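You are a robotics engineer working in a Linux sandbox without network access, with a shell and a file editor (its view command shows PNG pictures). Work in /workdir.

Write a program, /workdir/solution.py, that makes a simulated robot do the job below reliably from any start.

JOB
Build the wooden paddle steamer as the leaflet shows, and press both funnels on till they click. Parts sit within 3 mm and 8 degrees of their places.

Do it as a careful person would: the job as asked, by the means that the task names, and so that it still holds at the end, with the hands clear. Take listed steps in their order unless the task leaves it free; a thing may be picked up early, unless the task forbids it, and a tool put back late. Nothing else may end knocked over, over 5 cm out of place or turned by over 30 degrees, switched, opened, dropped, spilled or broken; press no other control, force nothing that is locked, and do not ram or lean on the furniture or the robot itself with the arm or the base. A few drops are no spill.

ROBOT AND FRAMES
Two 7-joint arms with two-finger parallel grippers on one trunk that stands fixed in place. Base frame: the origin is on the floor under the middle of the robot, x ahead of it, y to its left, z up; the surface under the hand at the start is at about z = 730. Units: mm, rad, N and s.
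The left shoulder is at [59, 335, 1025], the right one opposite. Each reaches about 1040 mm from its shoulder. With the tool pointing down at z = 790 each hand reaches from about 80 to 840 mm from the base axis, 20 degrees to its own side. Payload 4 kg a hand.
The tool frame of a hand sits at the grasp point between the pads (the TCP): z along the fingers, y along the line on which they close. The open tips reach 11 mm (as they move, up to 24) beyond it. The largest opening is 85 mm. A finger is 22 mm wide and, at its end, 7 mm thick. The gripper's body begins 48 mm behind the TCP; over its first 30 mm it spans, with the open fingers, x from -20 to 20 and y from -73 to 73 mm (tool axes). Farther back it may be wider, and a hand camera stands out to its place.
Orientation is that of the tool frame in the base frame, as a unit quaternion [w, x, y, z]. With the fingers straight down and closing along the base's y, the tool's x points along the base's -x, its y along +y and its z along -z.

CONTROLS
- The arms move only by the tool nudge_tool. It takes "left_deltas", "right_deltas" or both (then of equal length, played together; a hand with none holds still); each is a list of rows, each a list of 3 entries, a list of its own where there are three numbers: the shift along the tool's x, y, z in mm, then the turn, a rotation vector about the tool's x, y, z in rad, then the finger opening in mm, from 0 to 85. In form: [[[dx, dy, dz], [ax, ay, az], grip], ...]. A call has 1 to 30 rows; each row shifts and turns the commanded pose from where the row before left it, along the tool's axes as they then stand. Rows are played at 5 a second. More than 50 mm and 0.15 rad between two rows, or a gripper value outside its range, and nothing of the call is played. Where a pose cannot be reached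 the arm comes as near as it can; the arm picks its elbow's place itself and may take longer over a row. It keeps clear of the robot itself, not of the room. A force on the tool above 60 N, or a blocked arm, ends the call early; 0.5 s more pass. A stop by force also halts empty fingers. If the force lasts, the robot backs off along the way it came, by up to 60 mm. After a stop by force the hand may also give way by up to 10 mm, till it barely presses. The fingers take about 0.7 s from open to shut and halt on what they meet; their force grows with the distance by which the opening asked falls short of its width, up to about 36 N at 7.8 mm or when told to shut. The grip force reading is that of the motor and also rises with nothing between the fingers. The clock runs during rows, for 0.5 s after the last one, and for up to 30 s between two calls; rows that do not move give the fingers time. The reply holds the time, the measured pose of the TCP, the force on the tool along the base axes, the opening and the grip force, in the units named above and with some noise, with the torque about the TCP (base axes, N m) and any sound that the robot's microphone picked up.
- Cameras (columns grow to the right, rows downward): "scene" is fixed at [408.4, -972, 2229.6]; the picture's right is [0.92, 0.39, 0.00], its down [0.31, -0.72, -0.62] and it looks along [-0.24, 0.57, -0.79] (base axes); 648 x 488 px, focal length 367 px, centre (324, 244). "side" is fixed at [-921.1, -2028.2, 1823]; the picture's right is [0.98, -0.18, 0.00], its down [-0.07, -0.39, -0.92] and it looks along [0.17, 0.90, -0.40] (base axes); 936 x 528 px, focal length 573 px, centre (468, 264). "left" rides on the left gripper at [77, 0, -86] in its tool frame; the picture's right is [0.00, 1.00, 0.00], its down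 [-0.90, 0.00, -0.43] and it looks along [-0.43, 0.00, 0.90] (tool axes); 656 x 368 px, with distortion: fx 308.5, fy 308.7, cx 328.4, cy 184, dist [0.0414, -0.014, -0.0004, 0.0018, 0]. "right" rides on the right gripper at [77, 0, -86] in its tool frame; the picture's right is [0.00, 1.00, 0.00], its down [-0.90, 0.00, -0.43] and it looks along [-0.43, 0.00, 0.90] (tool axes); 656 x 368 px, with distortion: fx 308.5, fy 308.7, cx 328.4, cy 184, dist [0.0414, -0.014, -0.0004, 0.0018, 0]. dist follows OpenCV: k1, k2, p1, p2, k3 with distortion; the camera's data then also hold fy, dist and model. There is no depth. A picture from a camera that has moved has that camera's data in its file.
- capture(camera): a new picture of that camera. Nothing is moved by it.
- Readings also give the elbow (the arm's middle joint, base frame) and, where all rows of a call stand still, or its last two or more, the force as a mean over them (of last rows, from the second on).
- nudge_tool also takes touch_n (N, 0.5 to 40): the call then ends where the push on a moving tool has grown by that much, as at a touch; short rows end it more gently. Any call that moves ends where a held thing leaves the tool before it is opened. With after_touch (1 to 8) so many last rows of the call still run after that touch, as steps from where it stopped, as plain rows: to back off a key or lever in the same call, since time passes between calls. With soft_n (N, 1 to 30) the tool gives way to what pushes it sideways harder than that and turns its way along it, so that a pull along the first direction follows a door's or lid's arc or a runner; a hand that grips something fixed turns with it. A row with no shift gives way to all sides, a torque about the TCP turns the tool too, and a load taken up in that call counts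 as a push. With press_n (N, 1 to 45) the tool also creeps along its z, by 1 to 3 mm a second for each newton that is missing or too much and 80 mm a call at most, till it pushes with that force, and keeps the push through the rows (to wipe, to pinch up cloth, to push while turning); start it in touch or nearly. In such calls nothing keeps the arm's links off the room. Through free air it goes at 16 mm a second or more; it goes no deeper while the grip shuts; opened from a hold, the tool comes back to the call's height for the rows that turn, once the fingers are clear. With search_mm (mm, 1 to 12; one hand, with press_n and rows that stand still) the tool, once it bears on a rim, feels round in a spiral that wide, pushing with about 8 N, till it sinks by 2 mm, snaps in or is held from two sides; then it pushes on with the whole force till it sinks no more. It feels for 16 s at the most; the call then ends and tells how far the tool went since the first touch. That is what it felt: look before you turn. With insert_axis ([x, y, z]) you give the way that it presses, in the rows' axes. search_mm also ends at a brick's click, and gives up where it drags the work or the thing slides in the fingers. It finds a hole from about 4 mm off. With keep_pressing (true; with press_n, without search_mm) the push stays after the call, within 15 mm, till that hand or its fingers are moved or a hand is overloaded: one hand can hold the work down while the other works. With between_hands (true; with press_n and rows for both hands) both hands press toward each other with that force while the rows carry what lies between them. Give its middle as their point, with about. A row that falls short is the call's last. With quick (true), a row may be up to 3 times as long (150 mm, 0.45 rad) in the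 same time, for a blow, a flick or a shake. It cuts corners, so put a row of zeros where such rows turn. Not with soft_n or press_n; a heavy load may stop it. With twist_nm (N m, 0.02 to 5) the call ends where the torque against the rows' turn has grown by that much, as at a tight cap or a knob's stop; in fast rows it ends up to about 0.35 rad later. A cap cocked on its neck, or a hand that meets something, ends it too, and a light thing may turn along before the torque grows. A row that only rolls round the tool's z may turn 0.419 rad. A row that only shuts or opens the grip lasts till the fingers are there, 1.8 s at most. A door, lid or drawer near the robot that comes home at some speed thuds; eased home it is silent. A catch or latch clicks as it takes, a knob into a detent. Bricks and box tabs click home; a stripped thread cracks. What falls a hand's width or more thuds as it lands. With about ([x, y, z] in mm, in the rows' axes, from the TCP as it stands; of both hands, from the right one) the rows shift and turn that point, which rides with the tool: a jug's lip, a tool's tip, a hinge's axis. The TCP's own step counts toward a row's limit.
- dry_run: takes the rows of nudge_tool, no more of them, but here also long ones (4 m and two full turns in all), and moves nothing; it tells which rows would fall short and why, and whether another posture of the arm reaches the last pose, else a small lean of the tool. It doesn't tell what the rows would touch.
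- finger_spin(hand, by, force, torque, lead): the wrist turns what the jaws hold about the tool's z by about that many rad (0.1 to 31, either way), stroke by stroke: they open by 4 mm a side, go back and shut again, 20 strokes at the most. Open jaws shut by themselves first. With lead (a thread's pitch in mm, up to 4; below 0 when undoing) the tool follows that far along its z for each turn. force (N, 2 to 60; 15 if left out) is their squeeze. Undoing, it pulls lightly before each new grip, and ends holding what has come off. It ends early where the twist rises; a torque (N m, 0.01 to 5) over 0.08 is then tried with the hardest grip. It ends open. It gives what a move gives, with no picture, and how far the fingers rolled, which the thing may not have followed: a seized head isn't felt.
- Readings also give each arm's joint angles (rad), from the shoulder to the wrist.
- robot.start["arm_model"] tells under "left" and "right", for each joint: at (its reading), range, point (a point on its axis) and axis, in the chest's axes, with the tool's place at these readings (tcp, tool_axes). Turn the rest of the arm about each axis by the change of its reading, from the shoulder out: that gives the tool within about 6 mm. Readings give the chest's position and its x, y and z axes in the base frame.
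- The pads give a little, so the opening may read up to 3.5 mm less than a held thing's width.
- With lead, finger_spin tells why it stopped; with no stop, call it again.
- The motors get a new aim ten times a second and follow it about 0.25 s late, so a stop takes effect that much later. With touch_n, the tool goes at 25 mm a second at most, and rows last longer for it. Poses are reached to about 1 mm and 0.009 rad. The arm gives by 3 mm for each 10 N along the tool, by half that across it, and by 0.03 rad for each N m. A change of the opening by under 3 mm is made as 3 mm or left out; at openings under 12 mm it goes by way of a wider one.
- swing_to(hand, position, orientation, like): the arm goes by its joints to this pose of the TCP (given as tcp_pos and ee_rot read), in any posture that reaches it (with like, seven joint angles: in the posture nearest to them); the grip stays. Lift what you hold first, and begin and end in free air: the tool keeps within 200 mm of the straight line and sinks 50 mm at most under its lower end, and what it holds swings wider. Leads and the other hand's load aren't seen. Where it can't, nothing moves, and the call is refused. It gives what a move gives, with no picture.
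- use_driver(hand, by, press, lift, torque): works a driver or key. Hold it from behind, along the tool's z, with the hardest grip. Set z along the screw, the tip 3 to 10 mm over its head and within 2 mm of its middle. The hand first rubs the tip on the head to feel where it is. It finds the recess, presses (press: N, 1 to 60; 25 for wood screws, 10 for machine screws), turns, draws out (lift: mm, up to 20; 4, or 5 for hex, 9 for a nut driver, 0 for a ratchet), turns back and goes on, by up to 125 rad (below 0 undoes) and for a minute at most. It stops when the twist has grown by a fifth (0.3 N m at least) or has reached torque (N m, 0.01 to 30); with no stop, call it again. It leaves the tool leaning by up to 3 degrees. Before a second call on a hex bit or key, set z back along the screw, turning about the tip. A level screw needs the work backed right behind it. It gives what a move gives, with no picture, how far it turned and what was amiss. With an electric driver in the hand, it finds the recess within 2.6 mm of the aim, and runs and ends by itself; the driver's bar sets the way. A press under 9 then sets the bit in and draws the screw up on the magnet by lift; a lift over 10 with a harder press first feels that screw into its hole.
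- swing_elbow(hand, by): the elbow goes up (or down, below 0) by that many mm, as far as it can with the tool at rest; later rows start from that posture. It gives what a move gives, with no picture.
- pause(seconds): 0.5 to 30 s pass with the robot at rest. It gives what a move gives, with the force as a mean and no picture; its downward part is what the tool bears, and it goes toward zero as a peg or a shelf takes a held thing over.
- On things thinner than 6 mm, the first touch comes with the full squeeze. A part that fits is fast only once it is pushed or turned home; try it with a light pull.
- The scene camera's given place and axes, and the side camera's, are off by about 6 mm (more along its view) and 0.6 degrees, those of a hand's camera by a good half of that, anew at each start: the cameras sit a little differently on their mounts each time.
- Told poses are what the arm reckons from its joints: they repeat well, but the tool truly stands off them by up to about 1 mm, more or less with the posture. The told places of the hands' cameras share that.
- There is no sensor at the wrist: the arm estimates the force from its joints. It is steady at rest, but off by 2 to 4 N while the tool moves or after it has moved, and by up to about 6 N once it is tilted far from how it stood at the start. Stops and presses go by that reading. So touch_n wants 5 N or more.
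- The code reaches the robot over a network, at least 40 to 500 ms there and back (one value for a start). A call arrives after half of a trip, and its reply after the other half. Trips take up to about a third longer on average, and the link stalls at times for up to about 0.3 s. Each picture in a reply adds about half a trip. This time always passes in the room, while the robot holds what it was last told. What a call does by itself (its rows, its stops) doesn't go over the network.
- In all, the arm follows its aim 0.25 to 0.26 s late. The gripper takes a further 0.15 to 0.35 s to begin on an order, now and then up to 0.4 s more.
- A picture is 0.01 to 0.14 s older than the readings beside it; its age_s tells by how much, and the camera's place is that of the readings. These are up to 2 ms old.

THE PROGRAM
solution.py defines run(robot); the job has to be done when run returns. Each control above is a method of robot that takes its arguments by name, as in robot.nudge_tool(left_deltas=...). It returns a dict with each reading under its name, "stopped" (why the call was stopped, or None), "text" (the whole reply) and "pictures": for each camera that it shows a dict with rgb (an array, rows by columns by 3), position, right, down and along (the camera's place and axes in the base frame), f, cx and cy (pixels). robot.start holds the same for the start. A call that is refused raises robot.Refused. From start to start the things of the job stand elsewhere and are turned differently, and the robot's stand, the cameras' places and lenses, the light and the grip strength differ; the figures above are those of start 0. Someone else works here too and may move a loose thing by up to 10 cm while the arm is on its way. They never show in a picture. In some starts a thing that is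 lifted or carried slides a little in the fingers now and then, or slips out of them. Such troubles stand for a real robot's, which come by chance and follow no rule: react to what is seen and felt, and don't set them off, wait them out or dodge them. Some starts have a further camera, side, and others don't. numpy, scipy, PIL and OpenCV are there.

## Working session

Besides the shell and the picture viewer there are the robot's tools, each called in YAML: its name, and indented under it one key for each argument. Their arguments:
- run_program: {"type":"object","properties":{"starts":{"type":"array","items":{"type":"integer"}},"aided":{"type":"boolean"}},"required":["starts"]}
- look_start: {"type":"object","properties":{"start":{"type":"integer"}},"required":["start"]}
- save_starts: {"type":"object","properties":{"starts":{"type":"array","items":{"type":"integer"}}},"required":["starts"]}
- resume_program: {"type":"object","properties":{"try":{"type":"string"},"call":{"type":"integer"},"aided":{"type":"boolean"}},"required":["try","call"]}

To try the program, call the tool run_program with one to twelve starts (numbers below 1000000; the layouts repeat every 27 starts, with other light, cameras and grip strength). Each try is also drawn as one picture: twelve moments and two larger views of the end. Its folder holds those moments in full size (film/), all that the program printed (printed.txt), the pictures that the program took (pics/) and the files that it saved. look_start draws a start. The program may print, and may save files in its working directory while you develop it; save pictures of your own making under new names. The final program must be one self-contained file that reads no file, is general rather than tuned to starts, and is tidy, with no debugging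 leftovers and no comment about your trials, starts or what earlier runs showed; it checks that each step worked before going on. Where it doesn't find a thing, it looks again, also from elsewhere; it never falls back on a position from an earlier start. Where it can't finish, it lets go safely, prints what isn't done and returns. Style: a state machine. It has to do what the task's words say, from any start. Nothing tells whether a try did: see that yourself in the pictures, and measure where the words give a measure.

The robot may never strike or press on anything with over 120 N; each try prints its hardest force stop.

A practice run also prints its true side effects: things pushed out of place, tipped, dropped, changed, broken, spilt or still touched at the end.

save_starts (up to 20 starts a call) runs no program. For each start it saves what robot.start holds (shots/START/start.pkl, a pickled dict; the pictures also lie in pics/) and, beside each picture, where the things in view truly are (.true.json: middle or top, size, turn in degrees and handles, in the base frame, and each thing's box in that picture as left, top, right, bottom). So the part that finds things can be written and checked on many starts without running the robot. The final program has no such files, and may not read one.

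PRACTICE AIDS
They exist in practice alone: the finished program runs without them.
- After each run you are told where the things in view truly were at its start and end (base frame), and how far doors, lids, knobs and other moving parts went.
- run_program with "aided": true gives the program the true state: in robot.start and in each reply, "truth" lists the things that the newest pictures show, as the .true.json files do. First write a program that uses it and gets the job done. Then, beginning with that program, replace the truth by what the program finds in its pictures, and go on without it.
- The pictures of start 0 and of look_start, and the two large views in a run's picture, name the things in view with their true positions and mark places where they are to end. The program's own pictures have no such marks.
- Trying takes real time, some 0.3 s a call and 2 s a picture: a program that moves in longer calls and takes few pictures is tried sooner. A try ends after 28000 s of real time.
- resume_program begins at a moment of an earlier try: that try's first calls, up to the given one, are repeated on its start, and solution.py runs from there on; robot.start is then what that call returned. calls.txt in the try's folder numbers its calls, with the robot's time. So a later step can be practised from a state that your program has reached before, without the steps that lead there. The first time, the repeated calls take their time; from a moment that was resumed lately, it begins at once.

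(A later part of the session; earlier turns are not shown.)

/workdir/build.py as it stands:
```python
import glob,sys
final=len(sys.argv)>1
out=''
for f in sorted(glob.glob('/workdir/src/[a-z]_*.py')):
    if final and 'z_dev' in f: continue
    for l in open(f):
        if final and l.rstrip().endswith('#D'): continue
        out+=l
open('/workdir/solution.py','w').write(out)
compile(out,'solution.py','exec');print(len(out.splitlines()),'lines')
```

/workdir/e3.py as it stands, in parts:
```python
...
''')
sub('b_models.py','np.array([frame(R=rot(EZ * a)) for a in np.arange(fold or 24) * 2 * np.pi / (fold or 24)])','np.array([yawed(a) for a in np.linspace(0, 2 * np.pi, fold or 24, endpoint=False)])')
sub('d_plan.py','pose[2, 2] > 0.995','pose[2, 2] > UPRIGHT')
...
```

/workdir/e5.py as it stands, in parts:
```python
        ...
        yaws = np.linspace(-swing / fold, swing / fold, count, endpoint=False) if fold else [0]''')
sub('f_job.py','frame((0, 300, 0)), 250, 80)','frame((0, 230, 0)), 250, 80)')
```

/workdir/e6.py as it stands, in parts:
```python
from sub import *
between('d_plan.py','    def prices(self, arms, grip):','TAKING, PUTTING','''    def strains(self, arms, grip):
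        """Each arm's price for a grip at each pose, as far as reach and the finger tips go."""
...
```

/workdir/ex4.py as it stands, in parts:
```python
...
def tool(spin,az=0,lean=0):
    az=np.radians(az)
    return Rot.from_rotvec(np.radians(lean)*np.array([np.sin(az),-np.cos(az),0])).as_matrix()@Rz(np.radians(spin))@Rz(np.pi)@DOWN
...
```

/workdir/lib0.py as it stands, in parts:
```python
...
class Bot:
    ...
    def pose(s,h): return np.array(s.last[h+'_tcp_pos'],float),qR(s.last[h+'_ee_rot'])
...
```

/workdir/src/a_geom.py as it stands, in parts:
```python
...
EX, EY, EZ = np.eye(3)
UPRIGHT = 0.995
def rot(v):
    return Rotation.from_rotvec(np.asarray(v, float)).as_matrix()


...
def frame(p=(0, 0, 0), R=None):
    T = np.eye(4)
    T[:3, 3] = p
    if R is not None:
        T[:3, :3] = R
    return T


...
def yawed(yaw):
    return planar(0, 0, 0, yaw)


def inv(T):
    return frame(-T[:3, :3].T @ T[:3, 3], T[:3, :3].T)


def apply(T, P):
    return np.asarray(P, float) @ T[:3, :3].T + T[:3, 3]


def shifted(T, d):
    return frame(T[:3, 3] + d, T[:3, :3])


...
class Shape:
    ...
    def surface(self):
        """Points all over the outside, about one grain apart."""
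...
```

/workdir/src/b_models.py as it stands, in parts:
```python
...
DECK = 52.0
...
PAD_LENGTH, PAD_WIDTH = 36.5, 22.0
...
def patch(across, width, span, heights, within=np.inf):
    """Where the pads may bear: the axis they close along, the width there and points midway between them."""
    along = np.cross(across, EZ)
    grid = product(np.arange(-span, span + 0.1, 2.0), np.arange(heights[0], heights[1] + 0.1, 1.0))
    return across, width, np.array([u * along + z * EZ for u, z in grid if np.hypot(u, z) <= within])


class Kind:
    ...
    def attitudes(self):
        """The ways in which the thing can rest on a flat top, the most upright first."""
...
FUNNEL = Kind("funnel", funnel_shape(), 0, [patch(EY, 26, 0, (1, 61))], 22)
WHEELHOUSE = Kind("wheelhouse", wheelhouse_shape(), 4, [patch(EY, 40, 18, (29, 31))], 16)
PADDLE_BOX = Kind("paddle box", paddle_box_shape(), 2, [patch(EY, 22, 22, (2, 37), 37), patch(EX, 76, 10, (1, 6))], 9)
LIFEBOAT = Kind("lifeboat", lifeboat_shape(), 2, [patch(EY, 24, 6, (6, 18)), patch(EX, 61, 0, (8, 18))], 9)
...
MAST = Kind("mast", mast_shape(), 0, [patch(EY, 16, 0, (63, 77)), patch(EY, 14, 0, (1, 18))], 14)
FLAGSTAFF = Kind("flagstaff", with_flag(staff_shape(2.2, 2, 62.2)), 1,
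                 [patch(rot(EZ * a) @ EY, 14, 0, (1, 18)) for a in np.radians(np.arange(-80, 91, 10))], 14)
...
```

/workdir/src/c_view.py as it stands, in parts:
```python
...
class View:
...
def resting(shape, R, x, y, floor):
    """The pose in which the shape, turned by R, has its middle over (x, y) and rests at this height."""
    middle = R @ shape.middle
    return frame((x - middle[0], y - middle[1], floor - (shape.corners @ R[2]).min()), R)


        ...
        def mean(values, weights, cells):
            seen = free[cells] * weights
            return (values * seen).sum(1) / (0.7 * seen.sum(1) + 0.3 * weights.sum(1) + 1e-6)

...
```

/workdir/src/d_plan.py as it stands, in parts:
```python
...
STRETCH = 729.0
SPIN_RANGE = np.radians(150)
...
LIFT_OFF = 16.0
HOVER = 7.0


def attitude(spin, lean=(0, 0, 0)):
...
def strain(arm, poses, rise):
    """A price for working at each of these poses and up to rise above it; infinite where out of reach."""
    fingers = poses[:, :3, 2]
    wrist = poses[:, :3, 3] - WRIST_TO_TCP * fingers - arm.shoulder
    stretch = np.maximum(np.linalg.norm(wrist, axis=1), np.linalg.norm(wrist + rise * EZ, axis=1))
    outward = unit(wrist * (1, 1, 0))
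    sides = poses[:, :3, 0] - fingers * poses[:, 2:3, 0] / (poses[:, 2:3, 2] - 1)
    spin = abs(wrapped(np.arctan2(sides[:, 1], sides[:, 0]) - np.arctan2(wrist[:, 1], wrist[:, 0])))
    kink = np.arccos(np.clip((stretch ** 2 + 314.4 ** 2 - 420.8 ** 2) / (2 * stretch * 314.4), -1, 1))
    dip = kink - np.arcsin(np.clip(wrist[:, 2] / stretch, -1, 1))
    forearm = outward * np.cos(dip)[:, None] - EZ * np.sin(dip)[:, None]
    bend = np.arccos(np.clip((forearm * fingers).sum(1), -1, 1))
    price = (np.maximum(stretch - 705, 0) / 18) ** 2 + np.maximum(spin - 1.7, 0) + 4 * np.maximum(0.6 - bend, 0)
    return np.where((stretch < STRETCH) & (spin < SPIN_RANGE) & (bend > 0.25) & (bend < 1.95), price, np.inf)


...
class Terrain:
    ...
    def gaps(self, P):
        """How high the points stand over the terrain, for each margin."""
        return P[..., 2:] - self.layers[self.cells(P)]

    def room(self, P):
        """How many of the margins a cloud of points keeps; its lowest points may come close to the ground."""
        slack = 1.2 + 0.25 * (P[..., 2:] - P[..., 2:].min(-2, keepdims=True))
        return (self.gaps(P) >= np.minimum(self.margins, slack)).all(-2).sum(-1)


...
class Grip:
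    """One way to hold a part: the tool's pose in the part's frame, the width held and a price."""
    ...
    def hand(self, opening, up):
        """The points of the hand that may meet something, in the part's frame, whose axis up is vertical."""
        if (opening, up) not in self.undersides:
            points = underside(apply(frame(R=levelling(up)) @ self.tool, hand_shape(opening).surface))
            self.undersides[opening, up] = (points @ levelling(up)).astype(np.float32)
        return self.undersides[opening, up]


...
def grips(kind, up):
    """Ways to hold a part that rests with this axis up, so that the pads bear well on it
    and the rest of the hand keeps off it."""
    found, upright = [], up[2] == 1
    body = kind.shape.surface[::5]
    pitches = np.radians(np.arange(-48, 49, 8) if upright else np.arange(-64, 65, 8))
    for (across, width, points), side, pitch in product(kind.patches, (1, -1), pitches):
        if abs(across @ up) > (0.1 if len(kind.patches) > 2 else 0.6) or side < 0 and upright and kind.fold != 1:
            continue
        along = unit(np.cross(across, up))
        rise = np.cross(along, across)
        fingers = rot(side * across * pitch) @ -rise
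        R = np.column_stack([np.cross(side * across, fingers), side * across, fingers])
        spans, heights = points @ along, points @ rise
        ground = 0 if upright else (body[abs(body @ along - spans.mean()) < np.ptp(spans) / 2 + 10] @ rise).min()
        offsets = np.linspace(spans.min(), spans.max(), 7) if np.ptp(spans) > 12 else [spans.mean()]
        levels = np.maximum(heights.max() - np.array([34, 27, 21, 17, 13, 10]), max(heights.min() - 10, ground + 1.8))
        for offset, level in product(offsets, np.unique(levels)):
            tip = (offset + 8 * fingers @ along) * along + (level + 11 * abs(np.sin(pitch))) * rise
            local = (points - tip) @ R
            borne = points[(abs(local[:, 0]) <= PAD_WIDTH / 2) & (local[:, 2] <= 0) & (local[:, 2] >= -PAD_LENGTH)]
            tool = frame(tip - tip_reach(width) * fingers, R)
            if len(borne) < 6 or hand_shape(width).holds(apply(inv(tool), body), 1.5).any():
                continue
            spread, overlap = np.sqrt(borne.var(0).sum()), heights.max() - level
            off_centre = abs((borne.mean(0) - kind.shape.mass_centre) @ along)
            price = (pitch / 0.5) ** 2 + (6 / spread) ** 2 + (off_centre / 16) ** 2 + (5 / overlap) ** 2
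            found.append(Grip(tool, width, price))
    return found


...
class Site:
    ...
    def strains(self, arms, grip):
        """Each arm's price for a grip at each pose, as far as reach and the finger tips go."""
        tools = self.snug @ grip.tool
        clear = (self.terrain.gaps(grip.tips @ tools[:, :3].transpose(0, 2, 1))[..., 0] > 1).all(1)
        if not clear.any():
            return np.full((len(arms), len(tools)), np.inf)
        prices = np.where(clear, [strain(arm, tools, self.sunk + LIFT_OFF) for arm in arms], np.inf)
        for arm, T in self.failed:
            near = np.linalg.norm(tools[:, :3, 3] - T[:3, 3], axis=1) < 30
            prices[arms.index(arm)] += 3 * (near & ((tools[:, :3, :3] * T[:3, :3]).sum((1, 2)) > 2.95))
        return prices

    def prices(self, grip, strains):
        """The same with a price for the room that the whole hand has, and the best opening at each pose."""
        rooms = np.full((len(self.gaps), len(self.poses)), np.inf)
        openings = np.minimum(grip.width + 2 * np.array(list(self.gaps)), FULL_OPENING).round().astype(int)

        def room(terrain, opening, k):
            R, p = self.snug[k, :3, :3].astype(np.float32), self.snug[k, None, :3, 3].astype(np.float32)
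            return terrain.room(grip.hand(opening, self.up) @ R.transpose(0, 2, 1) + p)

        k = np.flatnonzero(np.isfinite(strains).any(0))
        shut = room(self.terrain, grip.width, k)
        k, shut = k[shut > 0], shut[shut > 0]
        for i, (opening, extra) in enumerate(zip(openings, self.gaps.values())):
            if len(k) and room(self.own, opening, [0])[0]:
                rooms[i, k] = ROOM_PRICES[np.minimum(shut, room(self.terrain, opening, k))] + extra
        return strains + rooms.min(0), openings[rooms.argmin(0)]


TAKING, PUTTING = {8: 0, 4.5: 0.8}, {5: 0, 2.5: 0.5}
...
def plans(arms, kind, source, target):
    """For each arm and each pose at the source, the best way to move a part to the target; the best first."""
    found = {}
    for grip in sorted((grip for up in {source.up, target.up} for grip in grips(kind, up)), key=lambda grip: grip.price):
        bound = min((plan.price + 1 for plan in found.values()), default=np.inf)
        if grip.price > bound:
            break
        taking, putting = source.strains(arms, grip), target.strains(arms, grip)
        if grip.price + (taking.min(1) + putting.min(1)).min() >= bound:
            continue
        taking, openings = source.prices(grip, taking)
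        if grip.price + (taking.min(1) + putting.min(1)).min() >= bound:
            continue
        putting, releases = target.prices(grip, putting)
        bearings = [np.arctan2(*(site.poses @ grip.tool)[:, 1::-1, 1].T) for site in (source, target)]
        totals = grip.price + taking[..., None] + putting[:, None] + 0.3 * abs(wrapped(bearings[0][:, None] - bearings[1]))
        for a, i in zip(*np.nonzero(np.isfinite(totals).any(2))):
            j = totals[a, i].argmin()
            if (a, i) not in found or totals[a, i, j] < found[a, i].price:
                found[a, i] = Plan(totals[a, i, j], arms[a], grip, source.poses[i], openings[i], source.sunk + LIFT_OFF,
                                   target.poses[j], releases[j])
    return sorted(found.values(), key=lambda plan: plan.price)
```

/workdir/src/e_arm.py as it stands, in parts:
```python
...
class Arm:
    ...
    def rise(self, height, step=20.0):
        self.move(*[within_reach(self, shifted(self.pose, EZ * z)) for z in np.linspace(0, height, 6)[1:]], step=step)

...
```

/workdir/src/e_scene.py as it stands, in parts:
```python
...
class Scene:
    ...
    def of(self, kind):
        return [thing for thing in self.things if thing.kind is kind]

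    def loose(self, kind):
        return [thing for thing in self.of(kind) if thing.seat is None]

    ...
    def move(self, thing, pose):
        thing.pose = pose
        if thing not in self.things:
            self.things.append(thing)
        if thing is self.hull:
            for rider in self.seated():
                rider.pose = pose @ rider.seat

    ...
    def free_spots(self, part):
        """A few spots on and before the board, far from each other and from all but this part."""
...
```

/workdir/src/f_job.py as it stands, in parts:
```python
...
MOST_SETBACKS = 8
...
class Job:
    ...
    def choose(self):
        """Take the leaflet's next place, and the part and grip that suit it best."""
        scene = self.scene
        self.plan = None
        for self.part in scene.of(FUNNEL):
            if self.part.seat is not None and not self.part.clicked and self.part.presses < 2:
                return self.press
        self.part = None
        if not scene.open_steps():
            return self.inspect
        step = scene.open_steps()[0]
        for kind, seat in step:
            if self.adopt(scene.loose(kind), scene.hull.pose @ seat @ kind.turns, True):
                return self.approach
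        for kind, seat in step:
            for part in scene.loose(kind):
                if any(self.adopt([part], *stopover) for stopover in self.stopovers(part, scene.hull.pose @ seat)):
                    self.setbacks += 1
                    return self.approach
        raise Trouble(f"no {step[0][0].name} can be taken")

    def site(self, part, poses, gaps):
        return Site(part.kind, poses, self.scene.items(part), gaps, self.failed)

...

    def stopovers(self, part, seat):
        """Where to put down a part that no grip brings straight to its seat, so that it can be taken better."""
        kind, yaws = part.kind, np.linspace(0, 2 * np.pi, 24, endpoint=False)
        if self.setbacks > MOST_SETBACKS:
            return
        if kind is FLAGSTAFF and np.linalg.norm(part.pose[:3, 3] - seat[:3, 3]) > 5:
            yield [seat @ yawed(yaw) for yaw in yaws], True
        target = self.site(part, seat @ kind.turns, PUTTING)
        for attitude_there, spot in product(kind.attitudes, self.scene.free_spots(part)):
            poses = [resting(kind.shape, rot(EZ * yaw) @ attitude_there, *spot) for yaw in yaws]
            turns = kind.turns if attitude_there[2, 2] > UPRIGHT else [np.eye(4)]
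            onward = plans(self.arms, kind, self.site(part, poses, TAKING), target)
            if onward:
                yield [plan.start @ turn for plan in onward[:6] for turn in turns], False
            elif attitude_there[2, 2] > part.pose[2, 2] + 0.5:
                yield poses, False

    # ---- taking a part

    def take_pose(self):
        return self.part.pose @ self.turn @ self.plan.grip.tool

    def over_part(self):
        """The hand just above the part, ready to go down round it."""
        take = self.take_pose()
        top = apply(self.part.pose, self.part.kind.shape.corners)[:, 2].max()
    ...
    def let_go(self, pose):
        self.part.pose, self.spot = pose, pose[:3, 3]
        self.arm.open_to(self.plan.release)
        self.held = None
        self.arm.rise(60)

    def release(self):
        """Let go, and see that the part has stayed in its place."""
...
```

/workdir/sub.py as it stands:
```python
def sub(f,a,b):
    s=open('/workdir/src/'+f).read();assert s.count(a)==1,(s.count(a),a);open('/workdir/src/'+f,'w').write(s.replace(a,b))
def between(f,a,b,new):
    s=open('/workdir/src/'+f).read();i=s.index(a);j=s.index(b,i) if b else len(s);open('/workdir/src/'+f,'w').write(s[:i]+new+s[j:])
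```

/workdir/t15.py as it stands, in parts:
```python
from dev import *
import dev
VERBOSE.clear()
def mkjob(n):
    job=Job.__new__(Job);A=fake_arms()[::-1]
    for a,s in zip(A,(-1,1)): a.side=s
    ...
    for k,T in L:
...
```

```bash
cd /workdir && cat > e7.py <<'E'
from sub import *
sub('d_plan.py','''        tools = self.snug @ grip.tool
        clear = (self.terrain.gaps(grip.tips @ tools[:, :3].transpose(0, 2, 1))[..., 0] > 1).all(1)
        if not clear.any():
            return np.full((len(arms), len(tools)), np.inf)
''','''        clear = (self.terrain.gaps(grip.tips @ self.snug[:, :3].transpose(0, 2, 1))[..., 0] > 1).all(1)
        if not clear.any():
            return np.full((len(arms), len(clear)), np.inf)
        tools = self.snug @ grip.tool
''')
E
python e7.py; cat > t17.py <<'E'
from t15 import *
job=mkjob(0);sc=job.scene
def dbg(k,R0,R1,seat=None):
    part=sc.of(k)[0];spot=np.array([470,-100,730.]);yaws=np.linspace(0,2*np.pi,24,endpoint=False)
    S=[job.site(part,[resting(k.shape,rot(EZ*y)@R,*spot) for y in yaws],g) for R,g in((R0,TAKING),(R1,PUTTING))] if seat is None else [job.site(part,[resting(k.shape,rot(EZ*y)@R0,*spot) for y in yaws],TAKING),job.site(part,[sc.hull.pose@frame(seat)@yawed(y) for y in yaws],PUTTING)]
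    G=[g for up in {S[0].up,S[1].up} for g in grips(k,up)];c=np.zeros(6,int);ex=[]
    for g in G:
        st=[s.strains(job.arms,g) for s in S];ok=[np.isfinite(x).any() for x in st];c[:2]+=ok
        if all(ok):
            c[2]+=1;ok=[np.isfinite(s.prices(g,x)[0]).any() for s,x in zip(S,st)];c[3:5]+=ok;c[5]+=all(ok);ex.append((g,ok))
    print(k.name,S[0].up,S[1].up,len(G),c)
    for g,ok in ex[::max(1,len(ex)//5)]: print('   ',g.width,g.tool[:3,3],g.tool[:3,2],round(g.price,1),ok)
dbg(PADDLE_BOX,PADDLE_BOX.attitudes[1],np.eye(3))
dbg(PADDLE_BOX,PADDLE_BOX.attitudes[2],PADDLE_BOX.attitudes[1])
dbg(WHEELHOUSE,WHEELHOUSE.attitudes[2],WHEELHOUSE.attitudes[1])
dbg(FLAGSTAFF,FLAGSTAFF.attitudes[1],None,(-180,0,DECK))
dbg(MAST,MAST.attitudes[0],None,(120,0,DECK))
dbg(LIFEBOAT,LIFEBOAT.attitudes[1],np.eye(3))
dbg(LIFEBOAT,LIFEBOAT.attitudes[2],LIFEBOAT.attitudes[1])
E
python t17.py
```

```text
paddle box (np.float64(-0.0), np.float64(1.0), np.float64(0.0)) (0, 0, 1) 757 [160 621  24   3  23   2]
    76 [-0.   11.25 19.46] [ 0.   -0.74 -0.67] 14.5 [np.True_, np.False_]
    76 [-0.   11.7  18.45] [ 0.   -0.28 -0.96] 9.5 [np.False_, np.True_]
    76 [-0.    7.53 17.36] [ 0.   -0.14 -0.99] 3.3 [np.False_, np.True_]
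    76 [-0.    3.33 15.97] [ 0.  0. -1.] 2.7 [np.False_, np.True_]
    76 [-0.   -0.86 17.36] [ 0.    0.14 -0.99] 2.5 [np.False_, np.True_]
    76 [-0.   -1.7  18.45] [ 0.    0.28 -0.96] 3.7 [np.False_, np.True_]
paddle box (np.float64(-0.11), np.float64(0.0), np.float64(-0.99)) (np.float64(-0.0), np.float64(1.0), np.float64(0.0)) 2272 [2224  322  274  211  140   77]
    76 [-0.   -1.7  -0.65] [0.   0.28 0.96] 1.3 [np.True_, np.False_]
    76 [-0.   12.51 -1.42] [ 0.   -0.41  0.91] 3.1 [np.True_, np.False_]
    76 [-0.   15.12 -1.04] [ 0.   -0.83  0.56] 7.3 [np.False_, np.True_]
    76 [-0.   -0.86  0.44] [0.   0.14 0.99] 1.0 [np.True_, np.False_]
    76 [ 0.   12.56  2.64] [ 0.   -0.99  0.14] 3.6 [np.False_, np.True_]
    76 [ 0.    7.   -2.05] [ 0.   -0.44  0.9 ] 7.1 [np.True_, np.False_]
wheelhouse (np.float64(-0.0), np.float64(0.0), np.float64(-1.0)) (np.float64(1.0), np.float64(0.0), np.float64(0.07)) 218 [ 14 214  10  10   0   0]
    40 [18.   -0.    7.51] [0. 0. 1.] 42.8 [np.True_, np.False_]
    40 [ 6.   -0.    7.51] [0. 0. 1.] 40.1 [np.True_, np.False_]
    40 [-6.    0.    7.51] [0. 0. 1.] 40.1 [np.True_, np.False_]
    40 [12.   -0.    7.51] [0. 0. 1.] 40.8 [np.True_, np.False_]
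    40 [-0.    0.    7.51] [0. 0. 1.] 40.0 [np.True_, np.False_]
flagstaff (np.float64(0.25), np.float64(-0.97), np.float64(0.0)) (0, 0, 1) 1334 [   0 1074    0    0    0    0]
mast (np.float64(1.0), np.float64(0.0), np.float64(0.02)) (0, 0, 1) 535 [442 378 285 268 157 140]
    16 [-6.53  0.   79.45] [ 0.41  0.   -0.91] 2.7 [np.False_, np.True_]
    16 [17.68  0.   72.69] [-1.    0.   -0.02] 5.1 [np.True_, np.True_]
    16 [19.28 -0.   64.73] [-0.78  0.    0.63] 9.1 [np.True_, np.False_]
    16 [20.03  0.   74.6 ] [-0.91  0.   -0.42] 5.8 [np.True_, np.True_]
    14 [21.29  0.    9.05] [-0.92  0.    0.39] 8.6 [np.True_, np.False_]
lifeboat (np.float64(0.08), np.float64(-1.0), np.float64(0.03)) (0, 0, 1) 112 [ 3 88  3  0  3  0]
    61 [ 0.    4.26 23.15] [ 0.   -0.41 -0.91] 4.4 [np.False_, np.True_]
    61 [ 0.    4.26 26.35] [ 0.   -0.41 -0.91] 5.2 [np.False_, np.True_]
    61 [ 0.    4.26 29.35] [ 0.   -0.41 -0.91] 10.0 [np.False_, np.True_]
lifeboat (np.float64(-0.0), np.float64(0.0), np.float64(-1.0)) (np.float64(0.08), np.float64(-1.0), np.float64(0.03)) 136 [102   0   0   0   0   0]
```

```bash
cd /workdir && cat > e8.py <<'E'
from sub import *
sub('d_plan.py','body = kind.shape.surface[::5]\n','body = kind.shape.surface[::1 + len(kind.shape.surface) // 1500]\n')
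sub('d_plan.py','''        offsets = np.linspace(''','''        ground += 1.8 + (width / 2 + 7) * abs(across @ up)
        offsets = np.linspace(''')
sub('d_plan.py','max(heights.min() - 10, ground + 1.8))','max(heights.min() - 10, ground))')
sub('d_plan.py','apply(inv(tool), body), 1.5)','apply(inv(tool), body), 1.0)')
sub('b_models.py','patch(EX, 76, 10, (1, 6))','patch(EX, 76, 10, (1, 10))')
sub('b_models.py','[patch(EY, 40, 18, (29, 31))]','[patch(EY, 40, 18, (29, 31)), patch(EY, 36, 16, (1, 26))]')
between('f_job.py','    def stopovers(','    # ---- taking a part','''    def stopovers(self, part, seat):
        """Where to put down a part that no grip brings straight to its seat, so that a new grip gets it further."""
        kind, yaws = part.kind, np.linspace(0, 2 * np.pi, 24, endpoint=False)
        nearest = [seat @ kind.turns]
        if kind is FLAGSTAFF and np.linalg.norm(part.pose[:3, 3] - seat[:3, 3]) > 5:
            nearest.append([seat @ yawed(yaw) for yaw in yaws])
            yield nearest[-1], True
        for spot in self.scene.free_spots(part):
            targets = [self.site(part, poses, PUTTING) for poses in nearest]
            for R in (R for R in kind.attitudes if R[2, 2] > min(part.pose[2, 2], 0.7) - 0.5):
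                there = self.site(part, [resting(kind.shape, rot(EZ * yaw) @ R, *spot) for yaw in yaws], TAKING)
                onward = next(filter(None, (plans(self.arms, kind, there, target) for target in targets)), [])
                poses = [plan.start @ turn for plan in onward[:8] for turn in kind.turns[:24 if R[2, 2] > UPRIGHT else 1]]
                if poses:
                    yield poses, False
                    targets.append(self.site(part, poses, PUTTING))

''')
sub('f_job.py','''            for part in scene.loose(kind):
                if any(''','''            for part in scene.loose(kind) * (self.setbacks < MOST_SETBACKS):
                if any(''')
E
python e8.py; python t17.py;  (timeout 400 python t16.py 1 "[0,2,4]" > o1.txt 2>&1 &) ; timeout 400 python t16.py 2 "[7,9,12]" > o2.txt 2>&1; sleep 5; cat o1.txt o2.txt
```

```text
paddle box (np.float64(-0.0), np.float64(1.0), np.float64(0.0)) (0, 0, 1) 765 [164 629  28   7  26   5]
    76 [-0.   14.59 19.46] [ 0.   -0.74 -0.67] 9.8 [np.True_, np.False_]
    76 [-0.    9.94 19.65] [ 0.   -0.53 -0.85] 4.6 [np.True_, np.True_]
    76 [-0.    5.03 18.45] [ 0.   -0.28 -0.96] 1.8 [np.False_, np.True_]
    76 [-0.    6.67 15.97] [ 0.  0. -1.] 1.7 [np.False_, np.True_]
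    76 [-0.   -0.86 17.36] [ 0.    0.14 -0.99] 1.3 [np.False_, np.True_]
    76 [-0.    4.16 19.22] [ 0.    0.41 -0.91] 3.2 [np.False_, np.True_]
paddle box (np.float64(-0.11), np.float64(0.0), np.float64(-0.99)) (np.float64(-0.0), np.float64(1.0), np.float64(0.0)) 2504 [2456  384  336  267  161   92]
    76 [-0.   -1.7   3.35] [0.   0.28 0.96] 1.2 [np.True_, np.False_]
    76 [-0.   11.7  -5.65] [ 0.   -0.28  0.96] 2.6 [np.True_, np.False_]
    76 [-0.   15.55 -2.1 ] [ 0.   -0.9   0.44] 7.9 [np.False_, np.True_]
    76 [-0.   10.86  2.44] [ 0.   -0.14  0.99] 2.1 [np.True_, np.False_]
    76 [0.   8.32 2.99] [ 0.   -0.91  0.41] 2.6 [np.True_, np.True_]
    76 [ 0.   16.1  -0.05] [ 0.   -0.44  0.9 ] 8.5 [np.True_, np.True_]
wheelhouse (np.float64(-0.0), np.float64(0.0), np.float64(-1.0)) (np.float64(1.0), np.float64(0.0), np.float64(0.07)) 2204 [1892 1390 1078  726  709  357]
    40 [18.   -0.    7.51] [0. 0. 1.] 42.8 [np.True_, np.False_]
    36 [ 5.33 -0.   -0.77] [0. 0. 1.] 0.7 [np.True_, np.False_]
    36 [6.01 0.   2.73] [-0.41  0.    0.91] 1.1 [np.True_, np.False_]
    36 [24.95 -0.   -0.43] [-1.    0.    0.07] 2.0 [np.False_, np.True_]
    36 [ 19.45  -0.   -11.03] [-0.62  0.    0.79] 5.5 [np.True_, np.False_]
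    36 [25.36  0.    5.74] [-0.94  0.   -0.34] 2.0 [np.False_, np.True_]
flagstaff (np.float64(0.25), np.float64(-0.97), np.float64(0.0)) (0, 0, 1) 1244 [400 996 152 148   0   0]
    14 [  2.85 -16.18  29.62] [-0.08  0.43 -0.9 ] 13.4 [np.False_, np.False_]
    14 [  3.73 -21.18  -0.84] [-0.13  0.75  0.64] 9.2 [np.True_, np.False_]
    14 [  3.9  -22.12   5.79] [-0.16  0.9   0.41] 6.0 [np.True_, np.False_]
    14 [  7.4  -20.33  10.09] [-0.34  0.93  0.14] 3.7 [np.True_, np.False_]
    14 [  7.03 -19.3    0.38] [-0.23  0.63  0.74] 11.6 [np.True_, np.False_]
    14 [  6.44 -17.7   28.5 ] [-0.19  0.53 -0.83] 17.9 [np.True_, np.False_]
mast (np.float64(1.0), np.float64(0.0), np.float64(0.02)) (0, 0, 1) 537 [444 380 287 270 157 140]
    16 [-6.53  0.   79.45] [ 0.41  0.   -0.91] 2.7 [np.False_, np.True_]
    16 [17.53  0.   72.68] [-1.    0.   -0.02] 5.0 [np.True_, np.True_]
    16 [19.09 -0.   67.06] [-0.78  0.    0.63] 11.1 [np.True_, np.False_]
    16 [19.79  0.   79.26] [-0.91  0.   -0.42] 6.6 [np.True_, np.True_]
    14 [21.06  0.    5.49] [-0.97  0.    0.26] 7.3 [np.True_, np.False_]
    14 [17.   -0.   28.84] [-0.54  0.   -0.84] 17.1 [np.True_, np.True_]
lifeboat (np.float64(0.08), np.float64(-1.0), np.float64(0.03)) (0, 0, 1) 112 [37 88 13  9  5  1]
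    61 [ 0.    4.26 23.15] [ 0.   -0.41 -0.91] 4.4 [np.False_, np.True_]
    61 [ 0.    4.26 29.35] [ 0.   -0.41 -0.91] 10.0 [np.False_, np.True_]
    61 [ -0.   -11.58  13.35] [ 0.    1.   -0.03] 4.2 [np.True_, np.False_]
    61 [ -0.   -13.98  10.53] [0.   0.97 0.25] 4.5 [np.True_, np.False_]
    61 [ -0.   -14.58   9.17] [0.   0.93 0.38] 4.9 [np.True_, np.False_]
    61 [ -0.   -12.97  11.93] [0.   0.99 0.11] 4.2 [np.True_, np.False_]
    61 [  0.   -10.8   22.74] [ 0.    0.41 -0.91] 9.2 [np.True_, np.True_]
lifeboat (np.float64(-0.0), np.float64(0.0), np.float64(-1.0)) (np.float64(0.08), np.float64(-1.0), np.float64(0.03)) 136 [102  34   0   0   0   0]
0 funnel [1. 0. 0.] at [ 720. -334.] gap 21 1s ['r 1.6 [8, 82]']
0 funnel [-0.  0. -1.] at [ 700. -376.] gap 10 7s ['r 2.1 [74, 16]', 'r 1.4 [0, 90]']
0 wheelhouse [1.  0.  0.1] at [ 735. -288.] gap 37 3s ['r 2.1 [16, 70]']
0 wheelhouse [-0.  0. -1.] at [ 762. -393.] gap 68 17s ['r 2.1 [24, 70]', 'r 1.2 [0, 86]']
0 paddle box [-0.  1.  0.] at [ 517. -302.] gap 25 1s ['r 7.5 [50, 40]']
0 paddle box [-0.1  0.  -1. ] at [ 647. -331.] gap 13 36s ['r 0.4 [0, 13]', 'r 5.3 [50, 40]', 'r 6.4 [50, 40]']
0 capstan [1. 0. 0.] at [ 563. -376.] gap 76 1s ['r 4.2 [16, 74]']
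0 capstan [-0.  0. -1.] at [ 592. -326.] gap 18 4s ['r 4.5 [66, 24]', 'r 4.1 [16, 74]']
0 mast [1. 0. 0.] at [672. 226.] gap 7 1s ['l 12.4 [8, 81]']
0 flagstaff [ 0.3 -1.   0. ] at [832. 149.] gap 50 76s ['no flagstaff can be taken']
0 flagstaff [0.3 1.  0. ] at [690. 185.] gap 31 89s ['no flagstaff can be taken']
2 funnel [1. 0. 0.] at [759. 288.] gap 51 0s ['l 1.7 [16, 74]']
2 funnel [-0.  0. -1.] at [788. 257.] gap 17 7s ['l 2.1 [66, 24]', 'l 1.2 [0, 90]']
2 wheelhouse [1.  0.  0.1] at [ 729. -149.] gap 50 1s ['r 1.5 [8, 94]']
2 wheelhouse [-0.  0. -1.] at [742. -69.] gap 25 10s ['r 6.5 [40, 54]', 'r 1.5 [8, 94]']
2 paddle box [-0.  1.  0.] at [514. 320.] gap 32 1s ['l 6.8 [50, 40]']
2 paddle box [-0.1  0.  -1. ] at [500. 335.] gap 42 16s ['l 6.4 [33, 58]', 'l 7.3 [42, 48]']
2 capstan [1. 0. 0.] at [ 671. -151.] gap 27 1s ['r 3.4 [0, 90]']
2 capstan [-0.  0. -1.] at [ 693. -139.] gap 16 4s ['r 4.6 [66, 24]', 'r 3.3 [0, 90]']
2 mast [1. 0. 0.] at [680. 275.] gap 32 2s ['l 5.4 [8, 81]']
2 flagstaff [ 0.3 -1.   0. ] at [564. 334.] gap 27 68s ['no flagstaff can be taken']
7 funnel [1. 0. 0.] at [ 753. -155.] gap 21 1s ['r 1.7 [0, 90]']
7 funnel [-0.  0. -1.] at [ 722. -151.] gap 29 6s ['r 2.0 [74, 16]', 'r 1.3 [8, 98]']
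7 wheelhouse [1.  0.  0.1] at [ 743. -208.] gap 30 3s ['r 2.3 [16, 70]']
7 wheelhouse [-0.  0. -1.] at [ 766. -165.] gap 63 19s ['r 2.0 [24, 70]', 'r 1.3 [8, 94]']
7 paddle box [-0.  1.  0.] at [ 577. -272.] gap 8 70s ['no paddle box can be taken']
7 paddle box [-0.1  0.  -1. ] at [ 519. -379.] gap 85 16s ['r 3.6 [74, 16]', 'r 6.5 [50, 40]']
7 capstan [1. 0. 0.] at [ 611. -268.] gap 16 5s ['r 5.5 [16, 16]', 'r 4.0 [16, 74]']
7 capstan [-0.  0. -1.] at [ 599. -249.] gap 7 3s ['r 4.6 [66, 24]', 'r 4.0 [16, 74]']
7 mast [1. 0. 0.] at [695. 192.] gap 14 1s ['l 7.6 [16, 73]']
7 flagstaff [ 0.3 -1.   0. ] at [693. 187.] gap 7 98s ['no flagstaff can be taken']
7 flagstaff [0.3 1.  0. ] at [752. 125.] gap 22 75s ['no flagstaff can be taken']
9 funnel [1. 0. 0.] at [768. 223.] gap 43 0s ['l 1.7 [16, 74]']
9 funnel [-0.  0. -1.] at [733. 320.] gap 15 6s ['l 2.9 [66, 24]', 'l 1.2 [0, 90]']
9 wheelhouse [1.  0.  0.1] at [ 768. -170.] gap 50 1s ['r 2.1 [16, 70]']
9 wheelhouse [-0.  0. -1.] at [ 776. -161.] gap 62 8s ['r 1.9 [24, 70]', 'r 1.6 [8, 94]']
```

```bash
cd /workdir && cat > e9.py <<'E'
from sub import *
sub('d_plan.py','HOVER = 7.0\n','HOVER = 7.0\nRETREAT = 25.0\n')
sub('d_plan.py','''    return np.where((stretch < STRETCH) & (spin < SPIN_RANGE) & (bend > 0.25) & (bend < 1.95), price, np.inf)''',
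'''    lean = np.arccos(np.clip(-fingers[:, 2], -1, 1))
    price += (np.maximum(lean - 0.85, 0) / 0.3) ** 2
    return np.where((stretch < STRETCH) & (spin < SPIN_RANGE) & (bend > 0.25) & (bend < 1.95) & (lean < 1.45), price, np.inf)''')
sub('d_plan.py','''    def prices(self, grip, strains):
        """The same with a price for the room that the whole hand has, and the best opening at each pose."""''',
'''    def prices(self, grip, strains, retreat=0.0):
        """The same with a price for the room that the whole hand has, and the best opening at each pose.
        The hand comes and goes straight up and down, after drawing back along its fingers by retreat."""''')
sub('d_plan.py','''        def room(terrain, opening, k):''','''        def room(terrain, opening, k, back=0.0):''')
sub('d_plan.py','''terrain.room(grip.hand(opening, self.up) @ R.transpose(0, 2, 1) + p)''','''terrain.room((grip.hand(opening, self.up) - np.float32(back * grip.tool[:3, 2])) @ R.transpose(0, 2, 1) + p)''')
sub('d_plan.py','room(self.own, opening, [0])[0]','room(self.own, opening, [0], retreat)[0]')
sub('d_plan.py','target.prices(grip, putting)','target.prices(grip, putting, RETREAT)')
sub('d_plan.py','''        offsets = np.linspace(spans.min(), spans.max(), 7) if np.ptp(spans) > 12 else [spans.mean()]
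''','''        offsets = np.linspace(spans.min(), spans.max(), 7)
        if np.ptp(spans) <= 12:
            offsets = spans.mean() - np.unique([0, 7 * (not upright) * fingers @ along])
''')
sub('d_plan.py','''            borne = points[(abs(local[:, 0]) <= PAD_WIDTH / 2) & (local[:, 2] <= 0) & (local[:, 2] >= -PAD_LENGTH)]
''','''            inset = np.min([PAD_WIDTH / 2 - abs(local[:, 0]), -local[:, 2], PAD_LENGTH + local[:, 2]], axis=0)
            borne = points[inset >= 0]
''')
sub('d_plan.py','''found.append(Grip(tool, width, price))''','''found.append(Grip(tool, width, price + (3 / (inset.max() + 0.1)) ** 2))''')
sub('f_job.py','''        self.arm.rise(60)

    def release''','''        self.arm.move(shifted(self.arm.pose, -RETREAT * self.arm.pose[:3, 2]), step=15)
        self.arm.rise(38)

    def release''')
E
python e9.py; python t17.py | grep -v '^    ';  (timeout 330 python t16.py 1 "[0,2,4]" > o1.txt 2>&1 &) ; timeout 330 python t16.py 2 "[7,9,12]" > o2.txt 2>&1; sleep 5; cat o1.txt o2.txt
```

```text
paddle box (np.float64(-0.0), np.float64(1.0), np.float64(0.0)) (0, 0, 1) 893 [278 629  14   7  12   5]
paddle box (np.float64(-0.11), np.float64(0.0), np.float64(-0.99)) (np.float64(-0.0), np.float64(1.0), np.float64(0.0)) 2632 [2496  424  288  219  190  121]
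wheelhouse (np.float64(-0.0), np.float64(0.0), np.float64(-1.0)) (np.float64(1.0), np.float64(0.0), np.float64(0.07)) 2400 [1704 1368  672  508  521  357]
flagstaff (np.float64(0.25), np.float64(-0.97), np.float64(0.0)) (0, 0, 1) 1244 [400 870  26  22   0   0]
mast (np.float64(1.0), np.float64(0.0), np.float64(0.02)) (0, 0, 1) 537 [442 223 128 113 126 111]
lifeboat (np.float64(0.08), np.float64(-1.0), np.float64(0.03)) (0, 0, 1) 134 [56 90 12 11  6  5]
lifeboat (np.float64(-0.0), np.float64(0.0), np.float64(-1.0)) (np.float64(0.08), np.float64(-1.0), np.float64(0.03)) 230 [174  56   0   0   0   0]
0 funnel [1. 0. 0.] at [ 720. -334.] gap 21 1s ['r 4.8 [16, 74]']
0 funnel [-0.  0. -1.] at [ 700. -376.] gap 10 5s ['r 2.8 [32, 58]', 'r 2.9 [32, 58]']
0 wheelhouse [1.  0.  0.1] at [ 735. -288.] gap 37 3s ['r 3.5 [24, 62]']
0 wheelhouse [-0.  0. -1.] at [ 762. -393.] gap 68 8s ['r 2.7 [62, 32]', 'r 3.1 [24, 62]']
0 paddle box [-0.  1.  0.] at [ 517. -302.] gap 25 1s ['r 7.8 [50, 40]']
0 paddle box [-0.1  0.  -1. ] at [ 647. -331.] gap 13 26s ['r 0.5 [0, 13]', 'r 5.4 [50, 40]', 'r 6.8 [50, 40]']
0 capstan [1. 0. 0.] at [ 563. -376.] gap 76 1s ['r 5.9 [24, 66]']
0 capstan [-0.  0. -1.] at [ 592. -326.] gap 18 4s ['r 6.0 [66, 24]', 'r 5.8 [24, 66]']
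0 mast [1. 0. 0.] at [672. 226.] gap 7 1s ['l 13.6 [8, 81]']
0 flagstaff [ 0.3 -1.   0. ] at [832. 149.] gap 50 6s ['r 13.4 [56, 56]', 'l 10.2 [9, 82]', 'l 1.7 [0, 0]']
0 flagstaff [0.3 1.  0. ] at [690. 185.] gap 31 2s ['l 11.7 [9, 82]', 'l 4.0 [0, 0]']
2 funnel [1. 0. 0.] at [759. 288.] gap 51 0s ['l 4.0 [16, 74]']
2 funnel [-0.  0. -1.] at [788. 257.] gap 17 3s ['l 3.5 [66, 24]', 'l 2.9 [24, 66]']
2 wheelhouse [1.  0.  0.1] at [ 729. -149.] gap 50 3s ['r 3.1 [8, 8]', 'r 3.2 [24, 62]']
2 wheelhouse [-0.  0. -1.] at [742. -69.] gap 25 14s ['r 6.5 [40, 54]', 'l 3.0 [24, 62]']
2 paddle box [-0.  1.  0.] at [514. 320.] gap 32 1s ['l 7.1 [50, 40]']
2 paddle box [-0.1  0.  -1. ] at [500. 335.] gap 42 13s ['l 6.8 [33, 58]', 'l 7.6 [42, 48]']
2 capstan [1. 0. 0.] at [ 671. -151.] gap 27 0s ['r 7.7 [16, 74]']
2 capstan [-0.  0. -1.] at [ 693. -139.] gap 16 3s ['r 5.1 [66, 24]', 'r 6.2 [24, 66]']
2 mast [1. 0. 0.] at [680. 275.] gap 32 1s ['l 8.0 [16, 73]']
2 flagstaff [ 0.3 -1.   0. ] at [564. 334.] gap 27 1s ['l 10.5 [9, 82]', 'l 1.9 [0, 0]']
2 flagstaff [0.3 1.  0. ] at [688. 313.] gap 13 2s ['l 10.1 [9, 82]', 'l 2.4 [0, 0]']
4 funnel [1. 0. 0.] at [820. 261.] gap 8 1s ['l 3.0 [32, 58]']
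4 funnel [-0.  0. -1.] at [734. 327.] gap 13 11s ['l 1.0 [8, 8]', 'r 6.0 [32, 58]', 'l 3.0 [32, 58]']
4 wheelhouse [1.  0.  0.1] at [ 773. -100.] gap 50 10s ['r 6.2 [48, 48]', 'l 3.6 [32, 54]']
4 wheelhouse [-0.  0. -1.] at [ 734. -164.] gap 21 16s ['r 4.5 [40, 54]', 'l 3.6 [32, 54]']
4 paddle box [-0.  1.  0.] at [492. 160.] gap 19 72s ['no paddle box can be taken']
4 paddle box [-0.1  0.  -1. ] at [551. 314.] gap 18 26s ['l 7.2 [33, 58]', 'l 7.6 [42, 48]']
4 capstan [1. 0. 0.] at [ 589. -247.] gap 52 0s ['r 6.6 [16, 74]']
4 capstan [-0.  0. -1.] at [ 604. -198.] gap 18 2s ['r 5.8 [66, 24]', 'r 5.9 [24, 66]']
4 mast [1. 0. 0.] at [691. 203.] gap 13 8s ['no mast can be taken']
7 funnel [1. 0. 0.] at [ 753. -155.] gap 21 1s ['r 3.6 [24, 66]']
7 funnel [-0.  0. -1.] at [ 722. -151.] gap 29 10s ['r 3.0 [58, 32]', 'r 3.1 [32, 58]']
7 wheelhouse [1.  0.  0.1] at [ 743. -208.] gap 30 3s ['r 3.9 [16, 70]']
7 wheelhouse [-0.  0. -1.] at [ 766. -165.] gap 63 6s ['r 3.6 [62, 32]', 'r 3.3 [24, 62]']
7 paddle box [-0.  1.  0.] at [ 577. -272.] gap 8 53s ['no paddle box can be taken']
7 paddle box [-0.1  0.  -1. ] at [ 519. -379.] gap 85 12s ['r 4.9 [74, 16]', 'r 7.5 [42, 48]']
7 capstan [1. 0. 0.] at [ 611. -268.] gap 16 4s ['r 5.8 [16, 16]', 'r 5.8 [24, 66]']
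7 capstan [-0.  0. -1.] at [ 599. -249.] gap 7 2s ['r 6.2 [66, 24]', 'r 5.8 [24, 66]']
7 mast [1. 0. 0.] at [695. 192.] gap 14 1s ['r 8.6 [32, 57]']
7 flagstaff [ 0.3 -1.   0. ] at [693. 187.] gap 7 2s ['l 17.4 [64, 26]', 'l 2.5 [0, 0]']
7 flagstaff [0.3 1.  0. ] at [752. 125.] gap 22 2s ['l 11.4 [10, 82]', 'l 2.5 [0, 0]']
9 funnel [1. 0. 0.] at [768. 223.] gap 43 0s ['l 4.0 [16, 74]']
9 funnel [-0.  0. -1.] at [733. 320.] gap 15 4s ['l 11.6 [74, 16]', 'l 2.9 [24, 66]']
9 wheelhouse [1.  0.  0.1] at [ 768. -170.] gap 50 1s ['r 3.2 [24, 62]']
9 wheelhouse [-0.  0. -1.] at [ 776. -161.] gap 62 18s ['r 3.6 [32, 62]', 'l 3.2 [32, 54]']
9 paddle box [-0.  1.  0.] at [507. 399.] gap 73 1s ['l 15.3 [56, 34]']
9 paddle box [-0.1  0.  -1. ] at [481. 300.] gap 65 44s ['l 1.1 [8, 21]', 'l 4.6 [40, 50]', 'l 7.6 [42, 48]']
9 capstan [1. 0. 0.] at [ 635. -191.] gap 19 3s ['r 3.6 [8, 8]', 'r 5.9 [24, 66]']
9 capstan [-0.  0. -1.] at [ 652. -186.] gap 25 2s ['r 5.4 [66, 24]', 'r 6.0 [24, 66]']
9 mast [1. 0. 0.] at [607. 437.] gap 12 0s ['l 13.7 [8, 81]']
9 flagstaff [ 0.3 -1.   0. ] at [646. 287.] gap 14 34s ['no flagstaff can be taken']
9 flagstaff [0.3 1.  0. ] at [722. 325.] gap 9 29s ['no flagstaff can be taken']
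12 funnel [1. 0. 0.] at [798. 257.] gap 20 0s ['l 4.5 [16, 74]']
12 funnel [-0.  0. -1.] at [703. 145.] gap 28 4s ['r 3.9 [32, 58]', 'l 3.0 [32, 58]']
12 wheelhouse [1.  0.  0.1] at [ 758. -247.] gap 68 1s ['r 3.5 [24, 62]']
12 wheelhouse [-0.  0. -1.] at [ 684. -237.] gap 11 6s ['r 2.9 [62, 32]', 'r 3.0 [24, 62]']
```

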